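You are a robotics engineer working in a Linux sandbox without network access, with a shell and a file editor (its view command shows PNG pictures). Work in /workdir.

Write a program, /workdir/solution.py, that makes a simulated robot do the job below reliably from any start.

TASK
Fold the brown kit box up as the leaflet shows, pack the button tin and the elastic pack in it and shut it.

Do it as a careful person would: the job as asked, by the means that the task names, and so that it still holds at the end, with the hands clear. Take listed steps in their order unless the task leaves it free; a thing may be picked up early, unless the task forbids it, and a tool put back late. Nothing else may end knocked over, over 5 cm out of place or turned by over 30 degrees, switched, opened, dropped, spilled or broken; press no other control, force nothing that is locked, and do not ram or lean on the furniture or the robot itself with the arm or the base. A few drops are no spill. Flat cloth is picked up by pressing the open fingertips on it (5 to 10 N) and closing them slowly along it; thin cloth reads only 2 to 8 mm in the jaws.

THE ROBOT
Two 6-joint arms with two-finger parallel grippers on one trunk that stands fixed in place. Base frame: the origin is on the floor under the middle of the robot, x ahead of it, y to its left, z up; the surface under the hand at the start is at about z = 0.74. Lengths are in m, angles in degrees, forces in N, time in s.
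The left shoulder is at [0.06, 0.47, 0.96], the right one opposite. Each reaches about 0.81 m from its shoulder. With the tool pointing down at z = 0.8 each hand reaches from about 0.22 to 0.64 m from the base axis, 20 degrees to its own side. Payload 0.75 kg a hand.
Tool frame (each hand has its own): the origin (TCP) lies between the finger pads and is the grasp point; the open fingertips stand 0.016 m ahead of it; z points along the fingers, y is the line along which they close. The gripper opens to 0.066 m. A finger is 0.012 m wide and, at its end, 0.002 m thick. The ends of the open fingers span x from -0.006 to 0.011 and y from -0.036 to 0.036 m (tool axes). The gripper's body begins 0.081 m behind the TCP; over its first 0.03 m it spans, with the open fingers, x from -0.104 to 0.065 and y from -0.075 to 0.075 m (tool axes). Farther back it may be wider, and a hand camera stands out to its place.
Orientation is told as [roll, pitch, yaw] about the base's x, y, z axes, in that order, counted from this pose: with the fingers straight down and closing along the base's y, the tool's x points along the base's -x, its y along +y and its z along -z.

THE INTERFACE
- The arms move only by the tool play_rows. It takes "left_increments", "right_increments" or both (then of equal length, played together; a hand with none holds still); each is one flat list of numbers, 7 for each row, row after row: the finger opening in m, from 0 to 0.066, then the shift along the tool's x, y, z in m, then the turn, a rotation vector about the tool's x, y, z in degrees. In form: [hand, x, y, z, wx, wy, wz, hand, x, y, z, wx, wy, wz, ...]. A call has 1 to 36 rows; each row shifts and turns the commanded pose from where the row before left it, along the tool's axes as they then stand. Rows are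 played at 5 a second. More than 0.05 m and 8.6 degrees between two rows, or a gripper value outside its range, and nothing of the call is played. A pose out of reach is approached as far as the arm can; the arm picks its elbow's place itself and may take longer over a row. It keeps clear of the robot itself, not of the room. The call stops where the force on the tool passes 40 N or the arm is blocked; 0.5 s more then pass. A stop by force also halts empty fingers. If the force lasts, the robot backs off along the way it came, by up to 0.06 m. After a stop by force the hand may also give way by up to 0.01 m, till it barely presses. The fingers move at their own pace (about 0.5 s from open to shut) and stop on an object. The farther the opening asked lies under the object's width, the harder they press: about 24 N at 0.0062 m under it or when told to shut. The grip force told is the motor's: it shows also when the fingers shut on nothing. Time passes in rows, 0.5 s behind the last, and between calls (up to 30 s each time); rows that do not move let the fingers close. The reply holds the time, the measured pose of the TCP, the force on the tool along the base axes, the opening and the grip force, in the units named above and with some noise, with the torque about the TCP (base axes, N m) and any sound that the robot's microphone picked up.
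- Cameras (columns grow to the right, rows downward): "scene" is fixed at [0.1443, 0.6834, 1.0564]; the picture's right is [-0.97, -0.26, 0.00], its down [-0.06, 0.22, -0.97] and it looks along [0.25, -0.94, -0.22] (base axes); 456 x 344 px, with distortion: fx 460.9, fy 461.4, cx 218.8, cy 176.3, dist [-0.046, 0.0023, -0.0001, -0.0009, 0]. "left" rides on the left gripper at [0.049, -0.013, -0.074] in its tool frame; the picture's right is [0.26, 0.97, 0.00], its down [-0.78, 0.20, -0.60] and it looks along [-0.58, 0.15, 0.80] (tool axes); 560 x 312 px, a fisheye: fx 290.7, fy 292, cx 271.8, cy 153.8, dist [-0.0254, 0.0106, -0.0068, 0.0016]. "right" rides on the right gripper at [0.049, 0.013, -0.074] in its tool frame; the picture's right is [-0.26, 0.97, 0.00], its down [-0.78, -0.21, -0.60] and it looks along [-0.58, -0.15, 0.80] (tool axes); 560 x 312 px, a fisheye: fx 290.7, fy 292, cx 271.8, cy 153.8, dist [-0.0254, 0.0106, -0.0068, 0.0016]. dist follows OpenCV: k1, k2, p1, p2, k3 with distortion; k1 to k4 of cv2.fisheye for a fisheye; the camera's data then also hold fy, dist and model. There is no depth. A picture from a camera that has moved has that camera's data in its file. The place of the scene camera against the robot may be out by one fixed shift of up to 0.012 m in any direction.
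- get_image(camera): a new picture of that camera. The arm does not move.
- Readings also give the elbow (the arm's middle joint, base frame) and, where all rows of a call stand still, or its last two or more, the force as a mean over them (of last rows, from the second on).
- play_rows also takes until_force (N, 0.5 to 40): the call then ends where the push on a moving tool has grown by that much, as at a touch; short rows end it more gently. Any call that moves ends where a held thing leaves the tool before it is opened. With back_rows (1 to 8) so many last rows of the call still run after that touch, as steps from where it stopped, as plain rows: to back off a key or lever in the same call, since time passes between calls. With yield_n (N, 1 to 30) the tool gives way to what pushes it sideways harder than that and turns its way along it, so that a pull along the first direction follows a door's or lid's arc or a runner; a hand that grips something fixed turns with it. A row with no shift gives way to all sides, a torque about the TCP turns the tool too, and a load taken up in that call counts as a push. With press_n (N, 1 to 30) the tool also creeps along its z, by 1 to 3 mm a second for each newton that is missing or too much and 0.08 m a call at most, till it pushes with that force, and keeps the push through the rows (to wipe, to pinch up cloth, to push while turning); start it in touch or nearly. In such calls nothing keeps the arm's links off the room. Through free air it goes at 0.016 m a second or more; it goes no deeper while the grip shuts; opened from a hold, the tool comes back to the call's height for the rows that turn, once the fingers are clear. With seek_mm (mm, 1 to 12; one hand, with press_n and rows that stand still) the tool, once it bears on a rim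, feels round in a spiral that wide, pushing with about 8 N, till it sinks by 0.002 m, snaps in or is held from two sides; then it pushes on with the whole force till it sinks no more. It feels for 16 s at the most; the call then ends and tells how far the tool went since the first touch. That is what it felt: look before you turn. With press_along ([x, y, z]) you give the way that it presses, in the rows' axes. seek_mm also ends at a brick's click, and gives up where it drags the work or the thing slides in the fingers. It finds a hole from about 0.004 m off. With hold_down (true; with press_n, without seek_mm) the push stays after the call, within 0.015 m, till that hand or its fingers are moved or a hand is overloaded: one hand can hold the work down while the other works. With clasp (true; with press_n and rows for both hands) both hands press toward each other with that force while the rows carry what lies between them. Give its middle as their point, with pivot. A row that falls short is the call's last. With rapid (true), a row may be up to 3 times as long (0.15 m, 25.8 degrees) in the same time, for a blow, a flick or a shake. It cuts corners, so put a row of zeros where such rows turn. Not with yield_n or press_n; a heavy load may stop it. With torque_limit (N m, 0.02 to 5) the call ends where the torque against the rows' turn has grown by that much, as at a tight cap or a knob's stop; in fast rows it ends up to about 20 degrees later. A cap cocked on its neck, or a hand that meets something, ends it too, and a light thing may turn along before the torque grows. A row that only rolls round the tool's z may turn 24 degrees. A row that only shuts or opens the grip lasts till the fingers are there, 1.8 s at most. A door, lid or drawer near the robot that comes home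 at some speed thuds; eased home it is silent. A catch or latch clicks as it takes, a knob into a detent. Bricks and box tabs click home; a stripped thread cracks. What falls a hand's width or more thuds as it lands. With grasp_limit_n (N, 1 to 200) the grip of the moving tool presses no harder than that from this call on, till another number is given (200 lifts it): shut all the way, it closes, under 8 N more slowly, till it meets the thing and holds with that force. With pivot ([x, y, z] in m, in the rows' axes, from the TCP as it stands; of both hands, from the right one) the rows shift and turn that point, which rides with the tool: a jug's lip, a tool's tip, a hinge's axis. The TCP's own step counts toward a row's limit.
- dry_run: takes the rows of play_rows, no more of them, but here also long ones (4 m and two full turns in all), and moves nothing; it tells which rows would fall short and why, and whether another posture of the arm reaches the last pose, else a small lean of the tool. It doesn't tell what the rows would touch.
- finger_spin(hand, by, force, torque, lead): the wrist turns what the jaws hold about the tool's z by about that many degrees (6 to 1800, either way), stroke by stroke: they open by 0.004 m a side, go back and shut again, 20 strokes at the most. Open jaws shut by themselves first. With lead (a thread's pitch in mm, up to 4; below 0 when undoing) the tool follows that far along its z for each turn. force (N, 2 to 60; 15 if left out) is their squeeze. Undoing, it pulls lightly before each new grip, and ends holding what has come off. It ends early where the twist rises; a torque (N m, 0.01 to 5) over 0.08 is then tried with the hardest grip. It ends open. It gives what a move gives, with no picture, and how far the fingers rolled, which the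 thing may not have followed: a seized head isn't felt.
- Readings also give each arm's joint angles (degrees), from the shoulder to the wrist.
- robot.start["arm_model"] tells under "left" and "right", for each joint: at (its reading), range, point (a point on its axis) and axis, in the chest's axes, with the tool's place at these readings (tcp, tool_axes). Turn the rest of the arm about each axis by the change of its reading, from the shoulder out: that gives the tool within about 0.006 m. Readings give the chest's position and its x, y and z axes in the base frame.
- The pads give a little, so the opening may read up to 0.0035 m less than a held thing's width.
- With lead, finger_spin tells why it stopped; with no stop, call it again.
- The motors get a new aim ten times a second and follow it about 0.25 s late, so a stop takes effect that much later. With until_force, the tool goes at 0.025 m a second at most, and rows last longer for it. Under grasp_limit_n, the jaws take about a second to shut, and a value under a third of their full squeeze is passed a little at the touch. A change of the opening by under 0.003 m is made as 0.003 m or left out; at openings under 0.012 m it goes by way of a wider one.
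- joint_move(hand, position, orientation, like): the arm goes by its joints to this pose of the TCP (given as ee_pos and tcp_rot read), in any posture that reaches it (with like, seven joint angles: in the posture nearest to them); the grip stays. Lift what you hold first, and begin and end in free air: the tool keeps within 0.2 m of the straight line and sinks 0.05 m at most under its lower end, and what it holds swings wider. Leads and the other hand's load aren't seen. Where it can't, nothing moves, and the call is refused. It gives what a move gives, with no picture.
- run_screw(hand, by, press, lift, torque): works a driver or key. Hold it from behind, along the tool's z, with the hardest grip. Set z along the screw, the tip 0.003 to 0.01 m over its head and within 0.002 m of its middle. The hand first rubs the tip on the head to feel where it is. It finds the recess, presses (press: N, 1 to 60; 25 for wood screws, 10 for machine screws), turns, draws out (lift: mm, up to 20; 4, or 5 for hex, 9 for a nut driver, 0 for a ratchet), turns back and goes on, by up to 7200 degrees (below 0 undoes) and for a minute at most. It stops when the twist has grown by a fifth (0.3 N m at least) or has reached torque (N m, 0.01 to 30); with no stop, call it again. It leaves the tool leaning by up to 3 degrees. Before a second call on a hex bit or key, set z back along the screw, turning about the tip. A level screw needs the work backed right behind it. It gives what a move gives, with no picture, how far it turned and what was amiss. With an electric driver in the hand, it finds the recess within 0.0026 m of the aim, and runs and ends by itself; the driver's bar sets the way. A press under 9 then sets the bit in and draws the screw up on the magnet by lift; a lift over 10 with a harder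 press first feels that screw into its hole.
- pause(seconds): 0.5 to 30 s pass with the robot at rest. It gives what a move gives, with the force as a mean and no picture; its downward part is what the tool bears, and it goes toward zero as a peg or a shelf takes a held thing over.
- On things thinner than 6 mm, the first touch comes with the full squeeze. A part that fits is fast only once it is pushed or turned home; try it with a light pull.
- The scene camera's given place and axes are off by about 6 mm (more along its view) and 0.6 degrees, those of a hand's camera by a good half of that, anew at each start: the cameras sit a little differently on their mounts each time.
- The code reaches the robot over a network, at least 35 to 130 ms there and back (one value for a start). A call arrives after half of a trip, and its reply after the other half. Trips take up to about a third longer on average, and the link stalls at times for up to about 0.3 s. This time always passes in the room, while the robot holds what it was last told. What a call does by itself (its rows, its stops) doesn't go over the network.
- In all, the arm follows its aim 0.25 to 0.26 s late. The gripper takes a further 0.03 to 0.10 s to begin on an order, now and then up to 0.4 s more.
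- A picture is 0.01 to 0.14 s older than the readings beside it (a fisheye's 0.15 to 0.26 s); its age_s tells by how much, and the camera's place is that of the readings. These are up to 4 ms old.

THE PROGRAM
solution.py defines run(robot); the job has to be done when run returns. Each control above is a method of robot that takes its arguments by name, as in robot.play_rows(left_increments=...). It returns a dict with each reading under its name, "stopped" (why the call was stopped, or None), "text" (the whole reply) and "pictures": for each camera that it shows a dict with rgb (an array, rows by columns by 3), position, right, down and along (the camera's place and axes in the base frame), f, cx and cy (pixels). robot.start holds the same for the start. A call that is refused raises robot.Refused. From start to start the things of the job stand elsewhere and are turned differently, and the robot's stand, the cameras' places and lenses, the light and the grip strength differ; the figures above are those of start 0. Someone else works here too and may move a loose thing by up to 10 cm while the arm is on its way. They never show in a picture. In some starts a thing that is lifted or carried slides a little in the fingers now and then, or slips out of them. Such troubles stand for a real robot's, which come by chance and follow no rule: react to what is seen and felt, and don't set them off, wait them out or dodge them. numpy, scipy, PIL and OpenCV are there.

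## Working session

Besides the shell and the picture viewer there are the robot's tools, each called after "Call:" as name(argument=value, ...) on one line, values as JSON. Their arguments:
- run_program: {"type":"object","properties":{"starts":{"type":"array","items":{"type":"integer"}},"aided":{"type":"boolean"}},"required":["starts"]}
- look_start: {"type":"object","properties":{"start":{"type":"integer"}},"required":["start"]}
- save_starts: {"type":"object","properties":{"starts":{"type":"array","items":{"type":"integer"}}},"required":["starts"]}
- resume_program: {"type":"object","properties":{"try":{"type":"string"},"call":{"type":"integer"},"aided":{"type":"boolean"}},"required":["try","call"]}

Start 0 reads:
clock: 0.0
left_ee_pos: [0.3343, 0.1148, 1.0176]
left_tcp_rot: [1.0, 0.8, -0.2]
left_ft_force: [0.0, -0.7, -0.3]
left_moment: [0.0, 0.03, 0.03]
left_opening: 0.066
left_gripper_force: 0.1
left_joint angles: [52.3, 18.9, 0.0, 72.6, 0.0, 89.9, 52.0]
left_elbow: [0.154, 0.349, 1.225]
right_ee_pos: [0.3745, -0.2389, 0.9708]
right_tcp_rot: [-0.8, 0.9, 0.2]
right_ft_force: [-0.8, -0.5, 0.1]
right_moment: [0.05, 0.0, -0.01]
right_opening: 0.066
right_gripper_force: 0.1
right_joint angles: [36.3, 8.8, 0.0, 96.1, 0.0, 76.4, 36.1]
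right_elbow: [0.1442, -0.408, 1.247]
chest position: [-0.0001, 0.0, 0.9601]
chest axes: [[1.0, 0.0, 0.0], [0.0, 1.0, 0.0], [0.0, 0.0, 1.0]]
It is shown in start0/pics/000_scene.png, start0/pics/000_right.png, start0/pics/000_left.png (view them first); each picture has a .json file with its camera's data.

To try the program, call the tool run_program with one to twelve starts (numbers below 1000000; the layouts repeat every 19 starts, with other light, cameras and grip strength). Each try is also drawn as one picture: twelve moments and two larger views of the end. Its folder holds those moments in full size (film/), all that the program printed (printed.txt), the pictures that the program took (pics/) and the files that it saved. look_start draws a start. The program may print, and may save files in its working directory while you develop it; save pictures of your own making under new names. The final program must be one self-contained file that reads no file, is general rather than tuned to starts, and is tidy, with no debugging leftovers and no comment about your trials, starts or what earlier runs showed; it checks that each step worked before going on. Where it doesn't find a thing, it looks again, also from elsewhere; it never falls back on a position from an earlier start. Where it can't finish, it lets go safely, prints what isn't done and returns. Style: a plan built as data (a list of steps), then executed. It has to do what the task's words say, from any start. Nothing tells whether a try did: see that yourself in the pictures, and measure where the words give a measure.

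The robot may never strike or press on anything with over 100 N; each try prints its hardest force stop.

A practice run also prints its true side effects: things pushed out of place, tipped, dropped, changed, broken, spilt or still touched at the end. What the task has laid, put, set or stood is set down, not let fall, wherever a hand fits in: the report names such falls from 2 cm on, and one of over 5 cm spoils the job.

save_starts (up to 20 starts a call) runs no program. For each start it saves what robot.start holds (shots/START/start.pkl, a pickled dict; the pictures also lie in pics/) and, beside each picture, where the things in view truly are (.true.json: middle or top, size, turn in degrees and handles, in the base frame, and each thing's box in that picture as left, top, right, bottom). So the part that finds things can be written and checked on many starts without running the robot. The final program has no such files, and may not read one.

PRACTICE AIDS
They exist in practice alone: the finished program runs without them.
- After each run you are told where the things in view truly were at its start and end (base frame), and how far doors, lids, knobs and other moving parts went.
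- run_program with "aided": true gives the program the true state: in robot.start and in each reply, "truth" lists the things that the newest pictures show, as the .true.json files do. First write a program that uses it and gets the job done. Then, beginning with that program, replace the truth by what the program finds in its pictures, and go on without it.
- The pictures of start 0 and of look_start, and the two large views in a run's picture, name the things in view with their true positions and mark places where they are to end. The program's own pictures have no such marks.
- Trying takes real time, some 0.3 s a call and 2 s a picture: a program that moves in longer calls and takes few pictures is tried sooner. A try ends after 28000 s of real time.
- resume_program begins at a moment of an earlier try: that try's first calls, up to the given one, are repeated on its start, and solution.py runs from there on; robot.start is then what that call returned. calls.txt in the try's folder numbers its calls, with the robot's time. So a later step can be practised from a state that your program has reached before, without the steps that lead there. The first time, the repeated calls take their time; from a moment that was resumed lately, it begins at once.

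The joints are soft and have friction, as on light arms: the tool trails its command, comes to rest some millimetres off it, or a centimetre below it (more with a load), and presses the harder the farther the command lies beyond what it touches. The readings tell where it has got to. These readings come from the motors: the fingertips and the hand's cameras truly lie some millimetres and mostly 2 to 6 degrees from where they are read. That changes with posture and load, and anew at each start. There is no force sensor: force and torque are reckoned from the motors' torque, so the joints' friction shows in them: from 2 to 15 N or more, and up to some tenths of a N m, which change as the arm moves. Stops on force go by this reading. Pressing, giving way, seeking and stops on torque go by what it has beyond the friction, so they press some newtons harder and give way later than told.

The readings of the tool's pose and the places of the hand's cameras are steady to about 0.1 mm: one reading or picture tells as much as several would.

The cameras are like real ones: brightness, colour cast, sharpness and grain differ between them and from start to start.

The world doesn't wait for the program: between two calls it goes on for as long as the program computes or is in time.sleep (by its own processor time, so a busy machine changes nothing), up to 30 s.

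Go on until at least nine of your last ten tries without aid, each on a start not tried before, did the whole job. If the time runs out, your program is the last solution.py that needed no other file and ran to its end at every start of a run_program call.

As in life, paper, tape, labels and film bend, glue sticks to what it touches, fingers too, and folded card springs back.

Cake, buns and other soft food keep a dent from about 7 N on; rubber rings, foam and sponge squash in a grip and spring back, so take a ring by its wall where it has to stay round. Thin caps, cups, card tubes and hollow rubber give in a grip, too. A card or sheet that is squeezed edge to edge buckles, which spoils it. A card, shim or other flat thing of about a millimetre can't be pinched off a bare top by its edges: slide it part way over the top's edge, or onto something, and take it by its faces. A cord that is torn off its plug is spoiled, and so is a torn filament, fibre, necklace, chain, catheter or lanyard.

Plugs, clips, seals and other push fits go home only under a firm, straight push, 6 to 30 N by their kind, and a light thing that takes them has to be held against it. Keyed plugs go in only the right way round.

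```bash
cd /workdir; ls -laR . | head -100; nproc; free -g; python3 -c "import sys; print(sys.version)"; pip list 2>/dev/null
```

```text
.:
total 16
drwxr-xr-x  4 agent agent 4096 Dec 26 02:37 .
drwxr-xr-x 22 root  root  4096 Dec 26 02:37 ..
drwxr-xr-x  2 agent agent 4096 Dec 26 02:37 pics
drwxr-xr-x  3 agent agent 4096 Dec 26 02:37 start0

./pics:
total 8
drwxr-xr-x 2 agent agent 4096 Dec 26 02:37 .
drwxr-xr-x 4 agent agent 4096 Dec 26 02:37 ..

./start0:
total 12
drwxr-xr-x 3 agent agent 4096 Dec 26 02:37 .
drwxr-xr-x 4 agent agent 4096 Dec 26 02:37 ..
drwxr-xr-x 2 agent agent 4096 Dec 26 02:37 pics

./start0/pics:
total 760
drwxr-xr-x 2 agent agent   4096 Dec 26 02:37 .
drwxr-xr-x 3 agent agent   4096 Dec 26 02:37 ..
-rw-r--r-- 1 agent agent    274 Jan  1  1970 000_left.json
-rw-r--r-- 1 agent agent 283144 Jan  1  1970 000_left.png
-rw-r--r-- 1 agent agent    277 Jan  1  1970 000_right.json
-rw-r--r-- 1 agent agent 238749 Jan  1  1970 000_right.png
-rw-r--r-- 1 agent agent    277 Jan  1  1970 000_scene.json
-rw-r--r-- 1 agent agent 225300 Jan  1  1970 000_scene.png
2
               total        used        free      shared  buff/cache   available
Mem:               3           0           3           0           0           3
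Swap:              0           0           0
3.13.15 (main, Aug  5 2026, 12:25:43) [GCC 15.3.0]
```

View /workdir/start0/pics/000_scene.png

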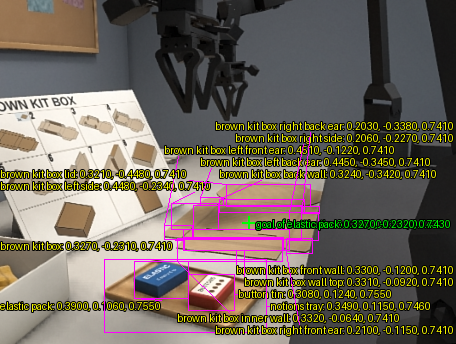

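View /workdir/start0/pics/000_right.png

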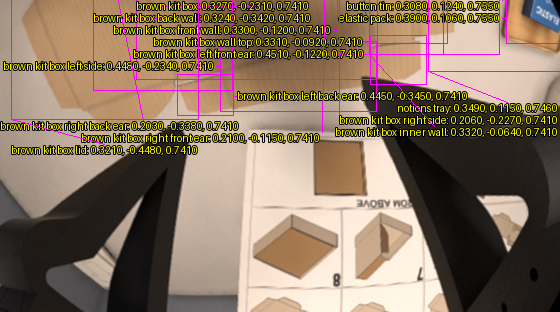

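View /workdir/start0/pics/000_left.png

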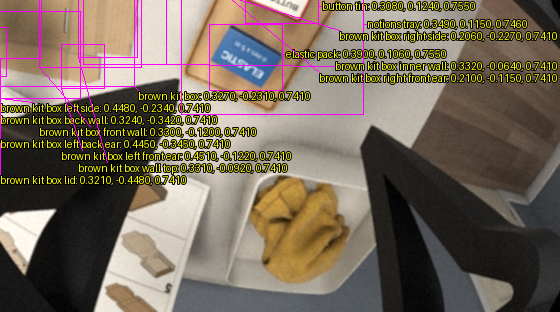

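Call:
save_starts(starts=[0,1,2,3,4,5,6,7,8,9,10,11,12,13,14,15,16,17,18])

```text
shots/0: start.pkl, pics/000_scene.true.json, pics/000_right.true.json, pics/000_left.true.json
shots/1: start.pkl, pics/000_scene.true.json, pics/000_right.true.json, pics/000_left.true.json
shots/2: start.pkl, pics/000_scene.true.json, pics/000_right.true.json, pics/000_left.true.json
shots/3: start.pkl, pics/000_scene.true.json, pics/000_right.true.json, pics/000_left.true.json
shots/4: start.pkl, pics/000_scene.true.json, pics/000_right.true.json, pics/000_left.true.json
shots/5: start.pkl, pics/000_scene.true.json, pics/000_right.true.json, pics/000_left.true.json
shots/6: start.pkl, pics/000_scene.true.json, pics/000_right.true.json, pics/000_left.true.json
shots/7: start.pkl, pics/000_scene.true.json, pics/000_right.true.json, pics/000_left.true.json
shots/8: start.pkl, pics/000_scene.true.json, pics/000_right.true.json, pics/000_left.true.json
shots/9: start.pkl, pics/000_scene.true.json, pics/000_right.true.json, pics/000_left.true.json
shots/10: start.pkl, pics/000_scene.true.json, pics/000_right.true.json, pics/000_left.true.json
shots/11: start.pkl, pics/000_scene.true.json, pics/000_right.true.json, pics/000_left.true.json
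shots/12: start.pkl, pics/000_scene.true.json, pics/000_right.true.json, pics/000_left.true.json
shots/13: start.pkl, pics/000_scene.true.json, pics/000_right.true.json, pics/000_left.true.json
shots/14: start.pkl, pics/000_scene.true.json, pics/000_right.true.json, pics/000_left.true.json
shots/15: start.pkl, pics/000_scene.true.json, pics/000_right.true.json, pics/000_left.true.json
shots/16: start.pkl, pics/000_scene.true.json, pics/000_right.true.json, pics/000_left.true.json
shots/17: start.pkl, pics/000_scene.true.json, pics/000_right.true.json, pics/000_left.true.json
shots/18: start.pkl, pics/000_scene.true.json, pics/000_right.true.json, pics/000_left.true.json
```

```bash
cd /workdir; cat start0/pics/*.json; python3 -c "
import numpy, scipy, cv2, PIL; print(numpy.__version__, scipy.__version__, cv2.__version__, PIL.__version__)"; python3 -c "import matplotlib; print(matplotlib.__version__)"; python3 -c "import mujoco"; which gcc g++ cc
```

```text
{"position": [0.2873, 0.1006, 1.0917], "right": [-0.2508, 0.9678, 0.0201], "down": [0.7845, 0.191, 0.5899], "along": [0.5671, 0.1638, -0.8072], "f": 290.7, "cx": 271.8, "cy": 153.8, "fy": 292.0, "dist": [-0.0254, 0.0106, -0.0068, 0.0016], "model": "fisheye", "age_s": 0.178}{"position": [0.3281, -0.2254, 1.046], "right": [0.2531, 0.9673, -0.0177], "down": [0.7859, -0.1949, 0.5869], "along": [0.5642, -0.1624, -0.8096], "f": 290.7, "cx": 271.8, "cy": 153.8, "fy": 292.0, "dist": [-0.0254, 0.0106, -0.0068, 0.0016], "model": "fisheye", "age_s": 0.218}{"position": [0.1443, 0.6834, 1.0564], "right": [-0.9652, -0.2615, 0.0], "down": [-0.0587, 0.2165, -0.9745], "along": [0.2549, -0.9406, -0.2243], "f": 460.9, "cx": 218.8, "cy": 176.3, "fy": 461.4, "dist": [-0.046, 0.0023, -0.0001, -0.0009, 0], "model": "radial", "age_s": 0.04}2.3.5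 1.16.1 4.12.0 12.3.0Traceback (most recent call last):
  File "<string>", line 1, in <module>
    import matplotlib; print(matplotlib.__version__)
    ^^^^^^^^^^^^^^^^^
ModuleNotFoundError: No module named 'matplotlib'
which: no gcc in (/usr/local/sbin:/usr/local/bin:/usr/sbin:/usr/bin:/sbin:/bin)
which: no g++ in (/usr/local/sbin:/usr/local/bin:/usr/sbin:/usr/bin:/sbin:/bin)
which: no cc in (/usr/local/sbin:/usr/local/bin:/usr/sbin:/usr/bin:/sbin:/bin)
```

```bash
cd /workdir; mkdir -p dev v; cat > dev/mont.py <<'EOF'
import sys, cv2, numpy as np
def mont(files, out, cols=3, scale=1.0, labels=None):
    ims=[cv2.imread(f) if isinstance(f,str) else f for f in files]
    ims=[cv2.resize(i,None,fx=scale,fy=scale,interpolation=cv2.INTER_CUBIC if scale>1 else cv2.INTER_AREA) for i in ims]
    h=max(i.shape[0] for i in ims); w=max(i.shape[1] for i in ims)
    rows=(len(ims)+cols-1)//cols
    M=np.zeros((rows*h,cols*w,3),np.uint8)
    for k,i in enumerate(ims):
        r,c=divmod(k,cols); M[r*h:r*h+i.shape[0],c*w:c*w+i.shape[1]]=i
        lab=labels[k] if labels else (files[k].split('/')[-3]+'/'+files[k].split('/')[-1] if isinstance(files[k],str) and files[k].count('/')>=2 else str(k))
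        cv2.putText(M,lab,(c*w+3,r*h+14),0,0.45,(0,255,0),1)
    cv2.imwrite(out,M)
if __name__=='__main__':
    mont(sys.argv[4:],sys.argv[1],int(sys.argv[2]),float(sys.argv[3]))
EOF
python3 dev/mont.py v/a.png 1 3 shots/0/pics/000_scene.png; python3 dev/mont.py v/b.png 4 1 $(for i in 0 1 2 3 4 5 6 7 8 9 10 11; do echo shots/$i/pics/000_scene.png; done)
python3 - <<'EOF'
import json,pickle
for s in range(19):
    t=json.load(open(f'shots/{s}/pics/000_scene.true.json'))
    d={x['name']:x for x in t['things']}
    st=pickle.load(open(f'shots/{s}/start.pkl','rb'))
    print(s, st['chest position'], st['left_ee_pos'], st['right_ee_pos'])
    for n,x in d.items():
        if 'moves' in x or 'inside' in n: continue
        print('   ',n,x.get('centre'),x.get('size'),x.get('yaw'))
EOF
```

```text
0 [-0.0001, 0.0, 0.9601] [0.3343, 0.1148, 1.0176] [0.3745, -0.2389, 0.9708]
    brown kit box [0.327, -0.231, 0.741] [0.193, 0.173, 0.003] 178.0
    button tin [0.308, 0.124, 0.755] [0.066, 0.044, 0.02] -98.0
    elastic pack [0.39, 0.106, 0.755] [0.07, 0.046, 0.02] -107.0
    notions tray [0.349, 0.115, 0.746] [0.13, 0.2, 0.012] -102.0
1 [-0.0, -0.0001, 0.96] [0.3724, 0.1896, 1.0182] [0.3458, -0.0622, 0.9678]
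    brown kit box [0.375, -0.101, 0.741] [0.193, 0.173, 0.003] 174.0
    button tin [0.325, 0.238, 0.755] [0.066, 0.044, 0.02] -22.0
    elastic pack [0.362, 0.314, 0.755] [0.07, 0.046, 0.02] -31.0
    notions tray [0.344, 0.276, 0.746] [0.13, 0.2, 0.012] -26.0
2 [-0.0001, 0.0, 0.9603] [0.3294, 0.1274, 1.0079] [0.3139, -0.1619, 1.0397]
    brown kit box [0.324, -0.17, 0.741] [0.193, 0.173, 0.003] 152.0
    button tin [0.396, 0.163, 0.755] [0.066, 0.044, 0.02] 100.0
    elastic pack [0.312, 0.154, 0.755] [0.07, 0.046, 0.02] 91.0
    notions tray [0.354, 0.159, 0.746] [0.13, 0.2, 0.012] 96.0
3 [0.0001, 0.0, 0.9601] [0.3113, 0.1692, 1.05] [0.2846, -0.0448, 1.0662]
    brown kit box [0.449, -0.103, 0.741] [0.193, 0.173, 0.003] -180.0
    button tin [0.456, 0.234, 0.755] [0.066, 0.044, 0.02] 40.0
    elastic pack [0.407, 0.302, 0.755] [0.07, 0.046, 0.02] 31.0
    notions tray [0.432, 0.268, 0.746] [0.13, 0.2, 0.012] 36.0
4 [0.0001, -0.0001, 0.9602] [0.2778, 0.0826, 1.049] [0.3216, -0.1463, 1.0556]
    brown kit box [0.335, -0.146, 0.741] [0.193, 0.173, 0.003] 152.0
    button tin [0.428, 0.227, 0.755] [0.066, 0.044, 0.02] -164.0
    elastic pack [0.446, 0.145, 0.755] [0.07, 0.046, 0.02] -173.0
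    notions tray [0.437, 0.186, 0.746] [0.13, 0.2, 0.012] -168.0
5 [0.0002, -0.0003, 0.9599] [0.3884, 0.2933, 1.0158] [0.3348, -0.1105, 0.9915]
    brown kit box [0.326, -0.056, 0.741] [0.193, 0.173, 0.003] 172.0
    button tin [0.445, 0.222, 0.755] [0.066, 0.044, 0.02] 11.0
    elastic pack [0.435, 0.305, 0.755] [0.07, 0.046, 0.02] 2.0
    notions tray [0.44, 0.263, 0.746] [0.13, 0.2, 0.012] 7.0
6 [-0.0001, 0.0, 0.9599] [0.3506, 0.2285, 1.0177] [0.3411, -0.0879, 1.0168]
    brown kit box [0.377, -0.12, 0.741] [0.193, 0.173, 0.003] 161.0
    button tin [0.428, 0.218, 0.755] [0.066, 0.044, 0.02] 29.0
    elastic pack [0.393, 0.294, 0.755] [0.07, 0.046, 0.02] 20.0
    notions tray [0.411, 0.256, 0.746] [0.13, 0.2, 0.012] 25.0
7 [-0.0001, 0.0, 0.96] [0.3426, 0.0858, 1.0353] [0.3604, -0.2094, 0.9772]
    brown kit box [0.387, -0.194, 0.741] [0.193, 0.173, 0.003] -154.0
    button tin [0.429, 0.219, 0.755] [0.066, 0.044, 0.02] 173.0
    elastic pack [0.413, 0.136, 0.755] [0.07, 0.046, 0.02] 164.0
    notions tray [0.421, 0.178, 0.746] [0.13, 0.2, 0.012] 169.0
8 [0.0001, -0.0001, 0.9601] [0.3205, 0.1498, 1.0373] [0.386, -0.1571, 0.9751]
    brown kit box [0.327, -0.126, 0.741] [0.193, 0.173, 0.003] -172.0
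    button tin [0.38, 0.261, 0.755] [0.066, 0.044, 0.02] 176.0
    elastic pack [0.368, 0.178, 0.755] [0.07, 0.046, 0.02] 167.0
    notions tray [0.374, 0.22, 0.746] [0.13, 0.2, 0.012] 172.0
9 [-0.0, -0.0002, 0.9599] [0.3401, 0.0956, 1.0265] [0.3824, -0.1653, 0.9769]
    brown kit box [0.407, -0.173, 0.741] [0.193, 0.173, 0.003] 179.0
    button tin [0.495, 0.214, 0.755] [0.066, 0.044, 0.02] 105.0
    elastic pack [0.412, 0.198, 0.755] [0.07, 0.046, 0.02] 96.0
    notions tray [0.453, 0.206, 0.746] [0.13, 0.2, 0.012] 101.0
10 [0.0001, -0.0001, 0.9599] [0.3506, 0.2279, 1.0643] [0.2853, -0.044, 1.0665]
    brown kit box [0.407, -0.047, 0.741] [0.193, 0.173, 0.003] 153.0
    button tin [0.415, 0.329, 0.755] [0.066, 0.044, 0.02] 71.0
    elastic pack [0.338, 0.361, 0.755] [0.07, 0.046, 0.02] 62.0
    notions tray [0.377, 0.345, 0.746] [0.13, 0.2, 0.012] 67.0
11 [-0.0001, -0.0001, 0.96] [0.3489, 0.0532, 0.9815] [0.3624, -0.2073, 0.9705]
    brown kit box [0.453, -0.21, 0.741] [0.193, 0.173, 0.003] -177.0
    button tin [0.374, 0.091, 0.755] [0.066, 0.044, 0.02] -21.0
    elastic pack [0.409, 0.168, 0.755] [0.07, 0.046, 0.02] -30.0
    notions tray [0.392, 0.129, 0.746] [0.13, 0.2, 0.012] -25.0
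12 [-0.0, 0.0001, 0.96] [0.3464, 0.2341, 1.0493] [0.3406, -0.0909, 1.022]
    brown kit box [0.412, -0.047, 0.741] [0.193, 0.173, 0.003] 164.0
    button tin [0.44, 0.3, 0.755] [0.066, 0.044, 0.02] 96.0
    elastic pack [0.356, 0.297, 0.755] [0.07, 0.046, 0.02] 87.0
    notions tray [0.398, 0.299, 0.746] [0.13, 0.2, 0.012] 92.0
13 [0.0, -0.0002, 0.96] [0.3705, 0.1924, 1.022] [0.3385, -0.0994, 1.0293]
    brown kit box [0.343, -0.135, 0.741] [0.193, 0.173, 0.003] 176.0
    button tin [0.401, 0.27, 0.755] [0.066, 0.044, 0.02] 98.0
    elastic pack [0.317, 0.264, 0.755] [0.07, 0.046, 0.02] 89.0
    notions tray [0.359, 0.267, 0.746] [0.13, 0.2, 0.012] 94.0
    kit box leaflet [0.644, -0.148, 0.873] [0.42, 0.193, 0.265] -74.0
14 [0.0001, 0.0, 0.96] [0.376, 0.1821, 1.0003] [0.3198, -0.1496, 1.0302]
    brown kit box [0.346, -0.139, 0.741] [0.193, 0.173, 0.003] -179.0
    button tin [0.355, 0.258, 0.755] [0.066, 0.044, 0.02] 171.0
    elastic pack [0.336, 0.176, 0.755] [0.07, 0.046, 0.02] 162.0
    notions tray [0.346, 0.217, 0.746] [0.13, 0.2, 0.012] 167.0
15 [0.0, 0.0001, 0.9601] [0.267, 0.1137, 1.0615] [0.3399, -0.0906, 0.9662]
    brown kit box [0.329, -0.136, 0.741] [0.193, 0.173, 0.003] 159.0
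    button tin [0.353, 0.207, 0.755] [0.066, 0.044, 0.02] -3.0
    elastic pack [0.363, 0.29, 0.755] [0.07, 0.046, 0.02] -12.0
    kit box leaflet [0.647, -0.111, 0.873] [0.42, 0.193, 0.265] -86.0
16 [-0.0, -0.0, 0.9602] [0.3397, 0.0973, 1.03] [0.3512, -0.3003, 0.9722]
    brown kit box [0.384, -0.229, 0.741] [0.193, 0.173, 0.003] 180.0
    button tin [0.453, 0.174, 0.755] [0.066, 0.044, 0.02] 177.0
    elastic pack [0.443, 0.09, 0.755] [0.07, 0.046, 0.02] 168.0
    notions tray [0.448, 0.132, 0.746] [0.13, 0.2, 0.012] 173.0
17 [-0.0, -0.0002, 0.96] [0.3383, 0.1014, 0.9726] [0.3418, -0.2409, 1.053]
    brown kit box [0.358, -0.217, 0.741] [0.193, 0.173, 0.003] -171.0
    button tin [0.419, 0.142, 0.755] [0.066, 0.044, 0.02] 48.0
    elastic pack [0.361, 0.202, 0.755] [0.07, 0.046, 0.02] 39.0
    notions tray [0.39, 0.172, 0.746] [0.13, 0.2, 0.012] 44.0
18 [0.0001, 0.0002, 0.96] [0.3448, 0.2364, 0.9856] [0.336, -0.1061, 0.9909]
    brown kit box [0.258, -0.14, 0.741] [0.193, 0.173, 0.003] -178.0
    button tin [0.351, 0.284, 0.755] [0.066, 0.044, 0.02] 166.0
    elastic pack [0.326, 0.204, 0.755] [0.07, 0.046, 0.02] 157.0
    notions tray [0.338, 0.244, 0.746] [0.13, 0.2, 0.012] 162.0
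    kit box leaflet [0.639, -0.174, 0.873] [0.42, 0.193, 0.265] -92.0
    yellow t-shirt [0.659, 0.365, 0.776] None None
```

View /workdir/v/a.png

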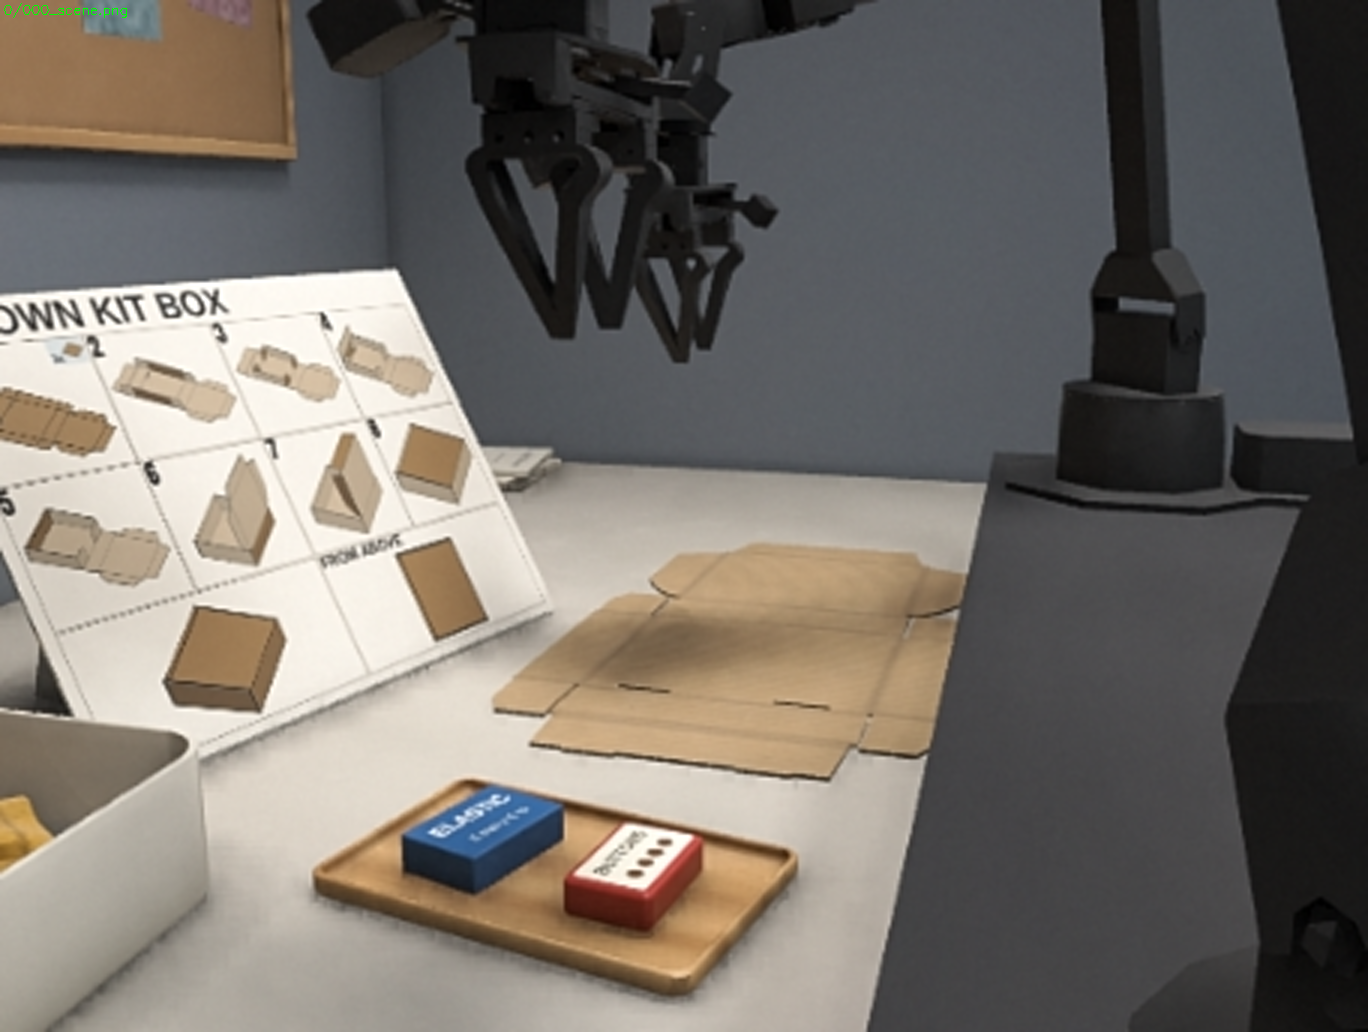

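View /workdir/v/b.png

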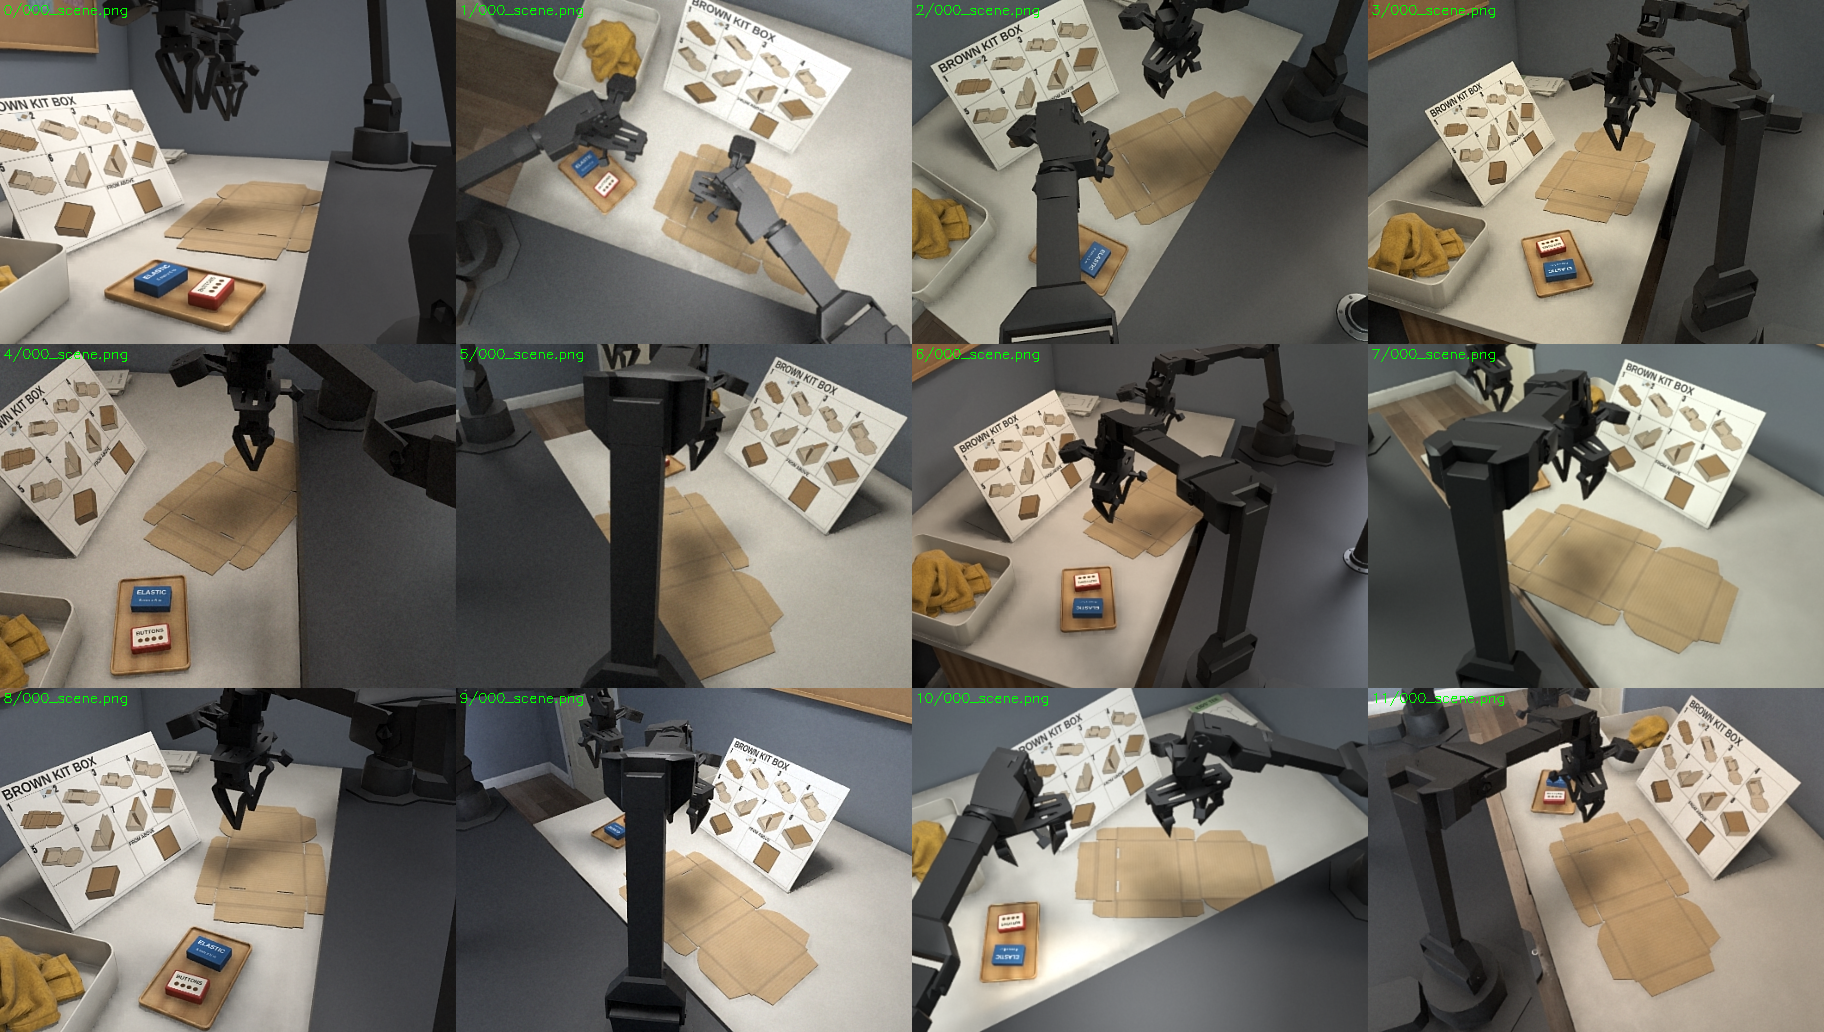

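```bash
cd /workdir; python3 dev/mont.py v/b.png 4 1 $(for i in 12 13 14 15 16 17 18; do echo shots/$i/pics/000_scene.png; done); python3 dev/mont.py v/c.png 3 1.1 $(for i in 0 1 2 3 4 5 6 7 8 9 10 11; do echo shots/$i/pics/000_right.png; done)
python3 - <<'EOF'
import json,pickle,glob
names={}
for s in range(19):
  for c in ['scene','left','right']:
    t=json.load(open(f'shots/{s}/pics/000_{c}.true.json'))
    for x in t['things']:
        names.setdefault(x['name'],[]).append((s,x))
for n,v in names.items(): print(n,len(v),v[0])
for s,x in names['kit box leaflet']: print(s,x['centre'],x['yaw'])
for s in range(19):
    st=pickle.load(open(f'shots/{s}/start.pkl','rb'))
    p=st['pictures']['scene']; print(s,p['position'],p['along'],p['f'],p['rgb'].shape, st['pictures']['left']['f'],st['pictures']['left']['rgb'].shape, st['arm_model']['left']['point'][1])
EOF
```

```text
brown kit box 57 (0, {'name': 'brown kit box', 'centre': [0.327, -0.231, 0.741], 'size': [0.193, 0.173, 0.003], 'yaw': 178.0, 'tilt': 0, 'foot_top_z': [0.74, 0.743], 'box': [193, 205, 301, 239]})
button tin 57 (0, {'name': 'button tin', 'centre': [0.308, 0.124, 0.755], 'size': [0.066, 0.044, 0.02], 'yaw': -98.0, 'tilt': 0, 'foot_top_z': [0.745, 0.765], 'box': [188, 274, 234, 310]})
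brown kit box inside 57 (0, {'name': 'brown kit box inside', 'top': [0.327, -0.232, 0.743], 'size': [0.166, 0.136], 'yaw': 178.0})
elastic pack 57 (0, {'name': 'elastic pack', 'centre': [0.39, 0.106, 0.755], 'size': [0.07, 0.046, 0.02], 'yaw': -107.0, 'tilt': 0, 'foot_top_z': [0.745, 0.765], 'box': [134, 261, 188, 298]})
brown kit box left side 57 (0, {'name': 'brown kit box left side', 'centre': [0.448, -0.234, 0.741], 'moves': 'turns', 'axis': [-0.03, -1.0, 0.0], 'pivot': [0.424, -0.234, 0.741], 'now': 0.0, 'shut_open': [90.0, 0.0], 'box': [171, 203, 218, 229]})
brown kit box back wall 57 (0, {'name': 'brown kit box back wall', 'centre': [0.324, -0.342, 0.741], 'moves': 'turns', 'axis': [-1.0, 0.03, 0.0], 'pivot': [0.325, -0.317, 0.741], 'now': -0.0, 'shut_open': [90.0, 0.0], 'box': [219, 199, 304, 212]})
brown kit box front wall 57 (0, {'name': 'brown kit box front wall', 'centre': [0.33, -0.12, 0.741], 'moves': 'turns', 'axis': [1.0, -0.03, 0.0], 'pivot': [0.33, -0.144, 0.741], 'now': -0.0, 'shut_open': [90.0, 0.0], 'box': [183, 229, 289, 250]})
brown kit box left back ear 54 (0, {'name': 'brown kit box left back ear', 'centre': [0.445, -0.345, 0.741], 'handles': [[0.435, -0.366, 0.741]], 'moves': 'turns', 'axis': [-1.0, 0.03, 0.0], 'pivot': [0.447, -0.317, 0.741], 'now': 0.0, 'shut_open': [90.0, 0.0], 'box': [200, 197, 223, 205]})
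brown kit box left front ear 48 (0, {'name': 'brown kit box left front ear', 'centre': [0.451, -0.122, 0.741], 'handles': [[0.442, -0.099, 0.741]], 'moves': 'turns', 'axis': [1.0, -0.03, 0.0], 'pivot': [0.451, -0.151, 0.741], 'now': -0.0, 'shut_open': [90.0, 0.0], 'box': [164, 225, 192, 239]})
notions tray 54 (0, {'name': 'notions tray', 'centre': [0.349, 0.115, 0.746], 'size': [0.13, 0.2, 0.012], 'yaw': -102.0, 'tilt': 0, 'foot_top_z': [0.74, 0.752], 'box': [104, 259, 266, 332]})
brown kit box wall top 57 (0, {'name': 'brown kit box wall top', 'centre': [0.331, -0.092, 0.741], 'moves': 'turns', 'axis': [1.0, -0.03, 0.0], 'pivot': [0.331, -0.095, 0.741], 'now': -0.0, 'shut_open': [90.0, 0.0], 'box': [184, 237, 283, 250]})
brown kit box right side 54 (0, {'name': 'brown kit box right side', 'centre': [0.206, -0.227, 0.741], 'moves': 'turns', 'axis': [0.03, 1.0, 0.0], 'pivot': [0.231, -0.228, 0.741], 'now': 0.0, 'shut_open': [90.0, 0.0], 'box': [289, 212, 318, 240]})
brown kit box inner wall 51 (0, {'name': 'brown kit box inner wall', 'centre': [0.332, -0.064, 0.741], 'handles': [[0.333, -0.048, 0.741]], 'moves': 'turns', 'axis': [1.0, -0.03, 0.0], 'pivot': [0.331, -0.088, 0.741], 'now': -0.0, 'shut_open': [90.0, 0.0], 'box': [177, 238, 282, 261]})
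brown kit box right back ear 54 (0, {'name': 'brown kit box right back ear', 'centre': [0.203, -0.338, 0.741], 'handles': [[0.207, -0.359, 0.741]], 'moves': 'turns', 'axis': [-1.0, 0.03, 0.0], 'pivot': [0.203, -0.31, 0.741], 'now': 0.0, 'shut_open': [90.0, 0.0], 'box': [302, 206, 319, 213]})
brown kit box right front ear 48 (0, {'name': 'brown kit box right front ear', 'centre': [0.21, -0.115, 0.741], 'handles': [[0.214, -0.092, 0.741]], 'moves': 'turns', 'axis': [1.0, -0.03, 0.0], 'pivot': [0.208, -0.144, 0.741], 'now': -0.0, 'shut_open': [90.0, 0.0], 'box': [286, 238, 312, 253]})
brown kit box lid 48 (0, {'name': 'brown kit box lid', 'centre': [0.321, -0.448, 0.741], 'moves': 'turns', 'axis': [-1.0, 0.03, 0.0], 'pivot': [0.323, -0.366, 0.741], 'now': 0.0, 'shut_open': [90.0, 0.0], 'box': [226, 184, 310, 206]})
brown kit box right lid wing 18 (3, {'name': 'brown kit box right lid wing', 'centre': [0.338, -0.323, 0.741], 'handles': [[0.324, -0.335, 0.741]], 'moves': 'turns', 'axis': [0.0, 1.0, 0.0], 'pivot': [0.357, -0.32, 0.741], 'now': 0.0, 'shut_open': [90.0, 0.0], 'box': [268, 140, 288, 162]})
brown kit box left lid wing 12 (5, {'name': 'brown kit box left lid wing', 'centre': [0.403, -0.29, 0.741], 'handles': [[0.415, -0.303, 0.741]], 'moves': 'turns', 'axis': [-0.15, -0.99, 0.0], 'pivot': [0.385, -0.284, 0.741], 'now': 0.0, 'shut_open': [90.0, 0.0], 'box': [276, 227, 328, 284]})
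kit box leaflet 9 (13, {'name': 'kit box leaflet', 'centre': [0.644, -0.148, 0.873], 'size': [0.42, 0.193, 0.265], 'yaw': -74.0, 'tilt': 0, 'foot_top_z': [0.74, 1.005], 'box': [104, -2, 266, 178]})
yellow t-shirt 3 (18, {'name': 'yellow t-shirt', 'centre': [0.659, 0.365, 0.776], 'corners': [[0.542, 0.318, 0.752], [0.624, 0.265, 0.746], [0.759, 0.436, 0.748], [0.71, 0.466, 0.748]], 'top_z': 0.855, 'own_corners': [[0.655, 0.444, 0.745], [0.663, 0.372, 0.745], [0.561, 0.316, 0.745], [0.736, 0.42, 0.745]], 'lies_open': 0.21, 'neck': [0.636, 0.281, 0.749], 'box': [-23, 227, 71, 300]})
13 [0.644, -0.148, 0.873] -74.0
13 [0.644, -0.148, 0.873] -74.0
13 [0.644, -0.148, 0.873] -74.0
15 [0.647, -0.111, 0.873] -86.0
15 [0.647, -0.111, 0.873] -86.0
15 [0.647, -0.111, 0.873] -86.0
18 [0.639, -0.174, 0.873] -92.0
18 [0.639, -0.174, 0.873] -92.0
18 [0.639, -0.174, 0.873] -92.0
0 [0.1443 0.6834 1.0564] [ 0.2549 -0.9406 -0.2243] 460.9 (344, 456, 3) 290.7 (312, 560, 3) [0.06, 0.47, 0.0]
1 [ 0.1878 -0.0122  1.8104] [ 0.1938  0.0656 -0.9788] 388.4 (344, 456, 3) 290.7 (312, 560, 3) [0.06, 0.47, 0.0]
2 [0.0647 0.3784 1.5981] [ 0.2905 -0.4506 -0.8441] 390.4 (344, 456, 3) 290.7 (312, 560, 3) [0.06, 0.47, 0.0]
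3 [0.1158 1.0109 1.5132] [ 0.2615 -0.7962 -0.5456] 460.9 (344, 456, 3) 290.7 (312, 560, 3) [0.06, 0.47, 0.0]
4 [0.2735 0.6132 1.3861] [ 0.0879 -0.7421 -0.6645] 428.3 (344, 456, 3) 290.7 (312, 560, 3) [0.06, 0.47, 0.0]
5 [ 0.0072 -0.6575  1.3743] [ 0.3802  0.6664 -0.6414] 407.1 (344, 456, 3) 290.7 (312, 560, 3) [0.06, 0.47, 0.0]
6 [0.0598 0.9469 1.6081] [ 0.2588 -0.7341 -0.6278] 460.9 (344, 456, 3) 290.7 (312, 560, 3) [0.06, 0.47, 0.0]
7 [ 0.0056 -0.7398  1.4767] [ 0.4302  0.592  -0.6815] 423.0 (344, 456, 3) 290.7 (312, 560, 3) [0.06, 0.47, 0.0]
8 [0.1862 0.7145 1.3396] [ 0.2291 -0.7975 -0.5581] 430.3 (344, 456, 3) 290.7 (312, 560, 3) [0.06, 0.47, 0.0]
9 [-0.0715 -0.681   1.3966] [ 0.4916  0.6111 -0.6204] 364.9 (344, 456, 3) 290.7 (312, 560, 3) [0.06, 0.47, 0.0]
10 [-0.0931  0.2632  1.634 ] [ 0.4958 -0.2555 -0.83  ] 391.3 (344, 456, 3) 290.7 (312, 560, 3) [0.06, 0.47, 0.0]
11 [ 0.1806 -0.7807  1.5192] [ 0.206   0.6133 -0.7625] 388.5 (344, 456, 3) 290.7 (312, 560, 3) [0.06, 0.47, 0.0]
12 [0.1915 0.6561 1.4104] [ 0.2221 -0.6836 -0.6952] 437.7 (344, 456, 3) 290.7 (312, 560, 3) [0.06, 0.47, 0.0]
13 [-0.1877  0.335   1.48  ] [ 0.594  -0.3996 -0.6981] 438.3 (344, 456, 3) 290.7 (312, 560, 3) [0.06, 0.47, 0.0]
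14 [-0.0427  1.1125  1.9954] [ 0.2526 -0.6643 -0.7035] 460.9 (344, 456, 3) 290.7 (312, 560, 3) [0.06, 0.47, 0.0]
15 [-0.0441 -0.6456  1.4871] [ 0.3562  0.57   -0.7404] 399.8 (344, 456, 3) 290.7 (312, 560, 3) [0.06, 0.47, 0.0]
16 [-0.0122  0.5084  1.8215] [ 0.3357 -0.52   -0.7855] 460.9 (344, 456, 3) 290.7 (312, 560, 3) [0.06, 0.47, 0.0]
17 [-0.1963  0.2707  1.4698] [ 0.5999 -0.401  -0.6923] 460.1 (344, 456, 3) 290.7 (312, 560, 3) [0.06, 0.47, 0.0]
18 [-0.012   0.651   1.8509] [ 0.2087 -0.5557 -0.8047] 460.9 (344, 456, 3) 290.7 (312, 560, 3) [0.06, 0.47, 0.0]
```

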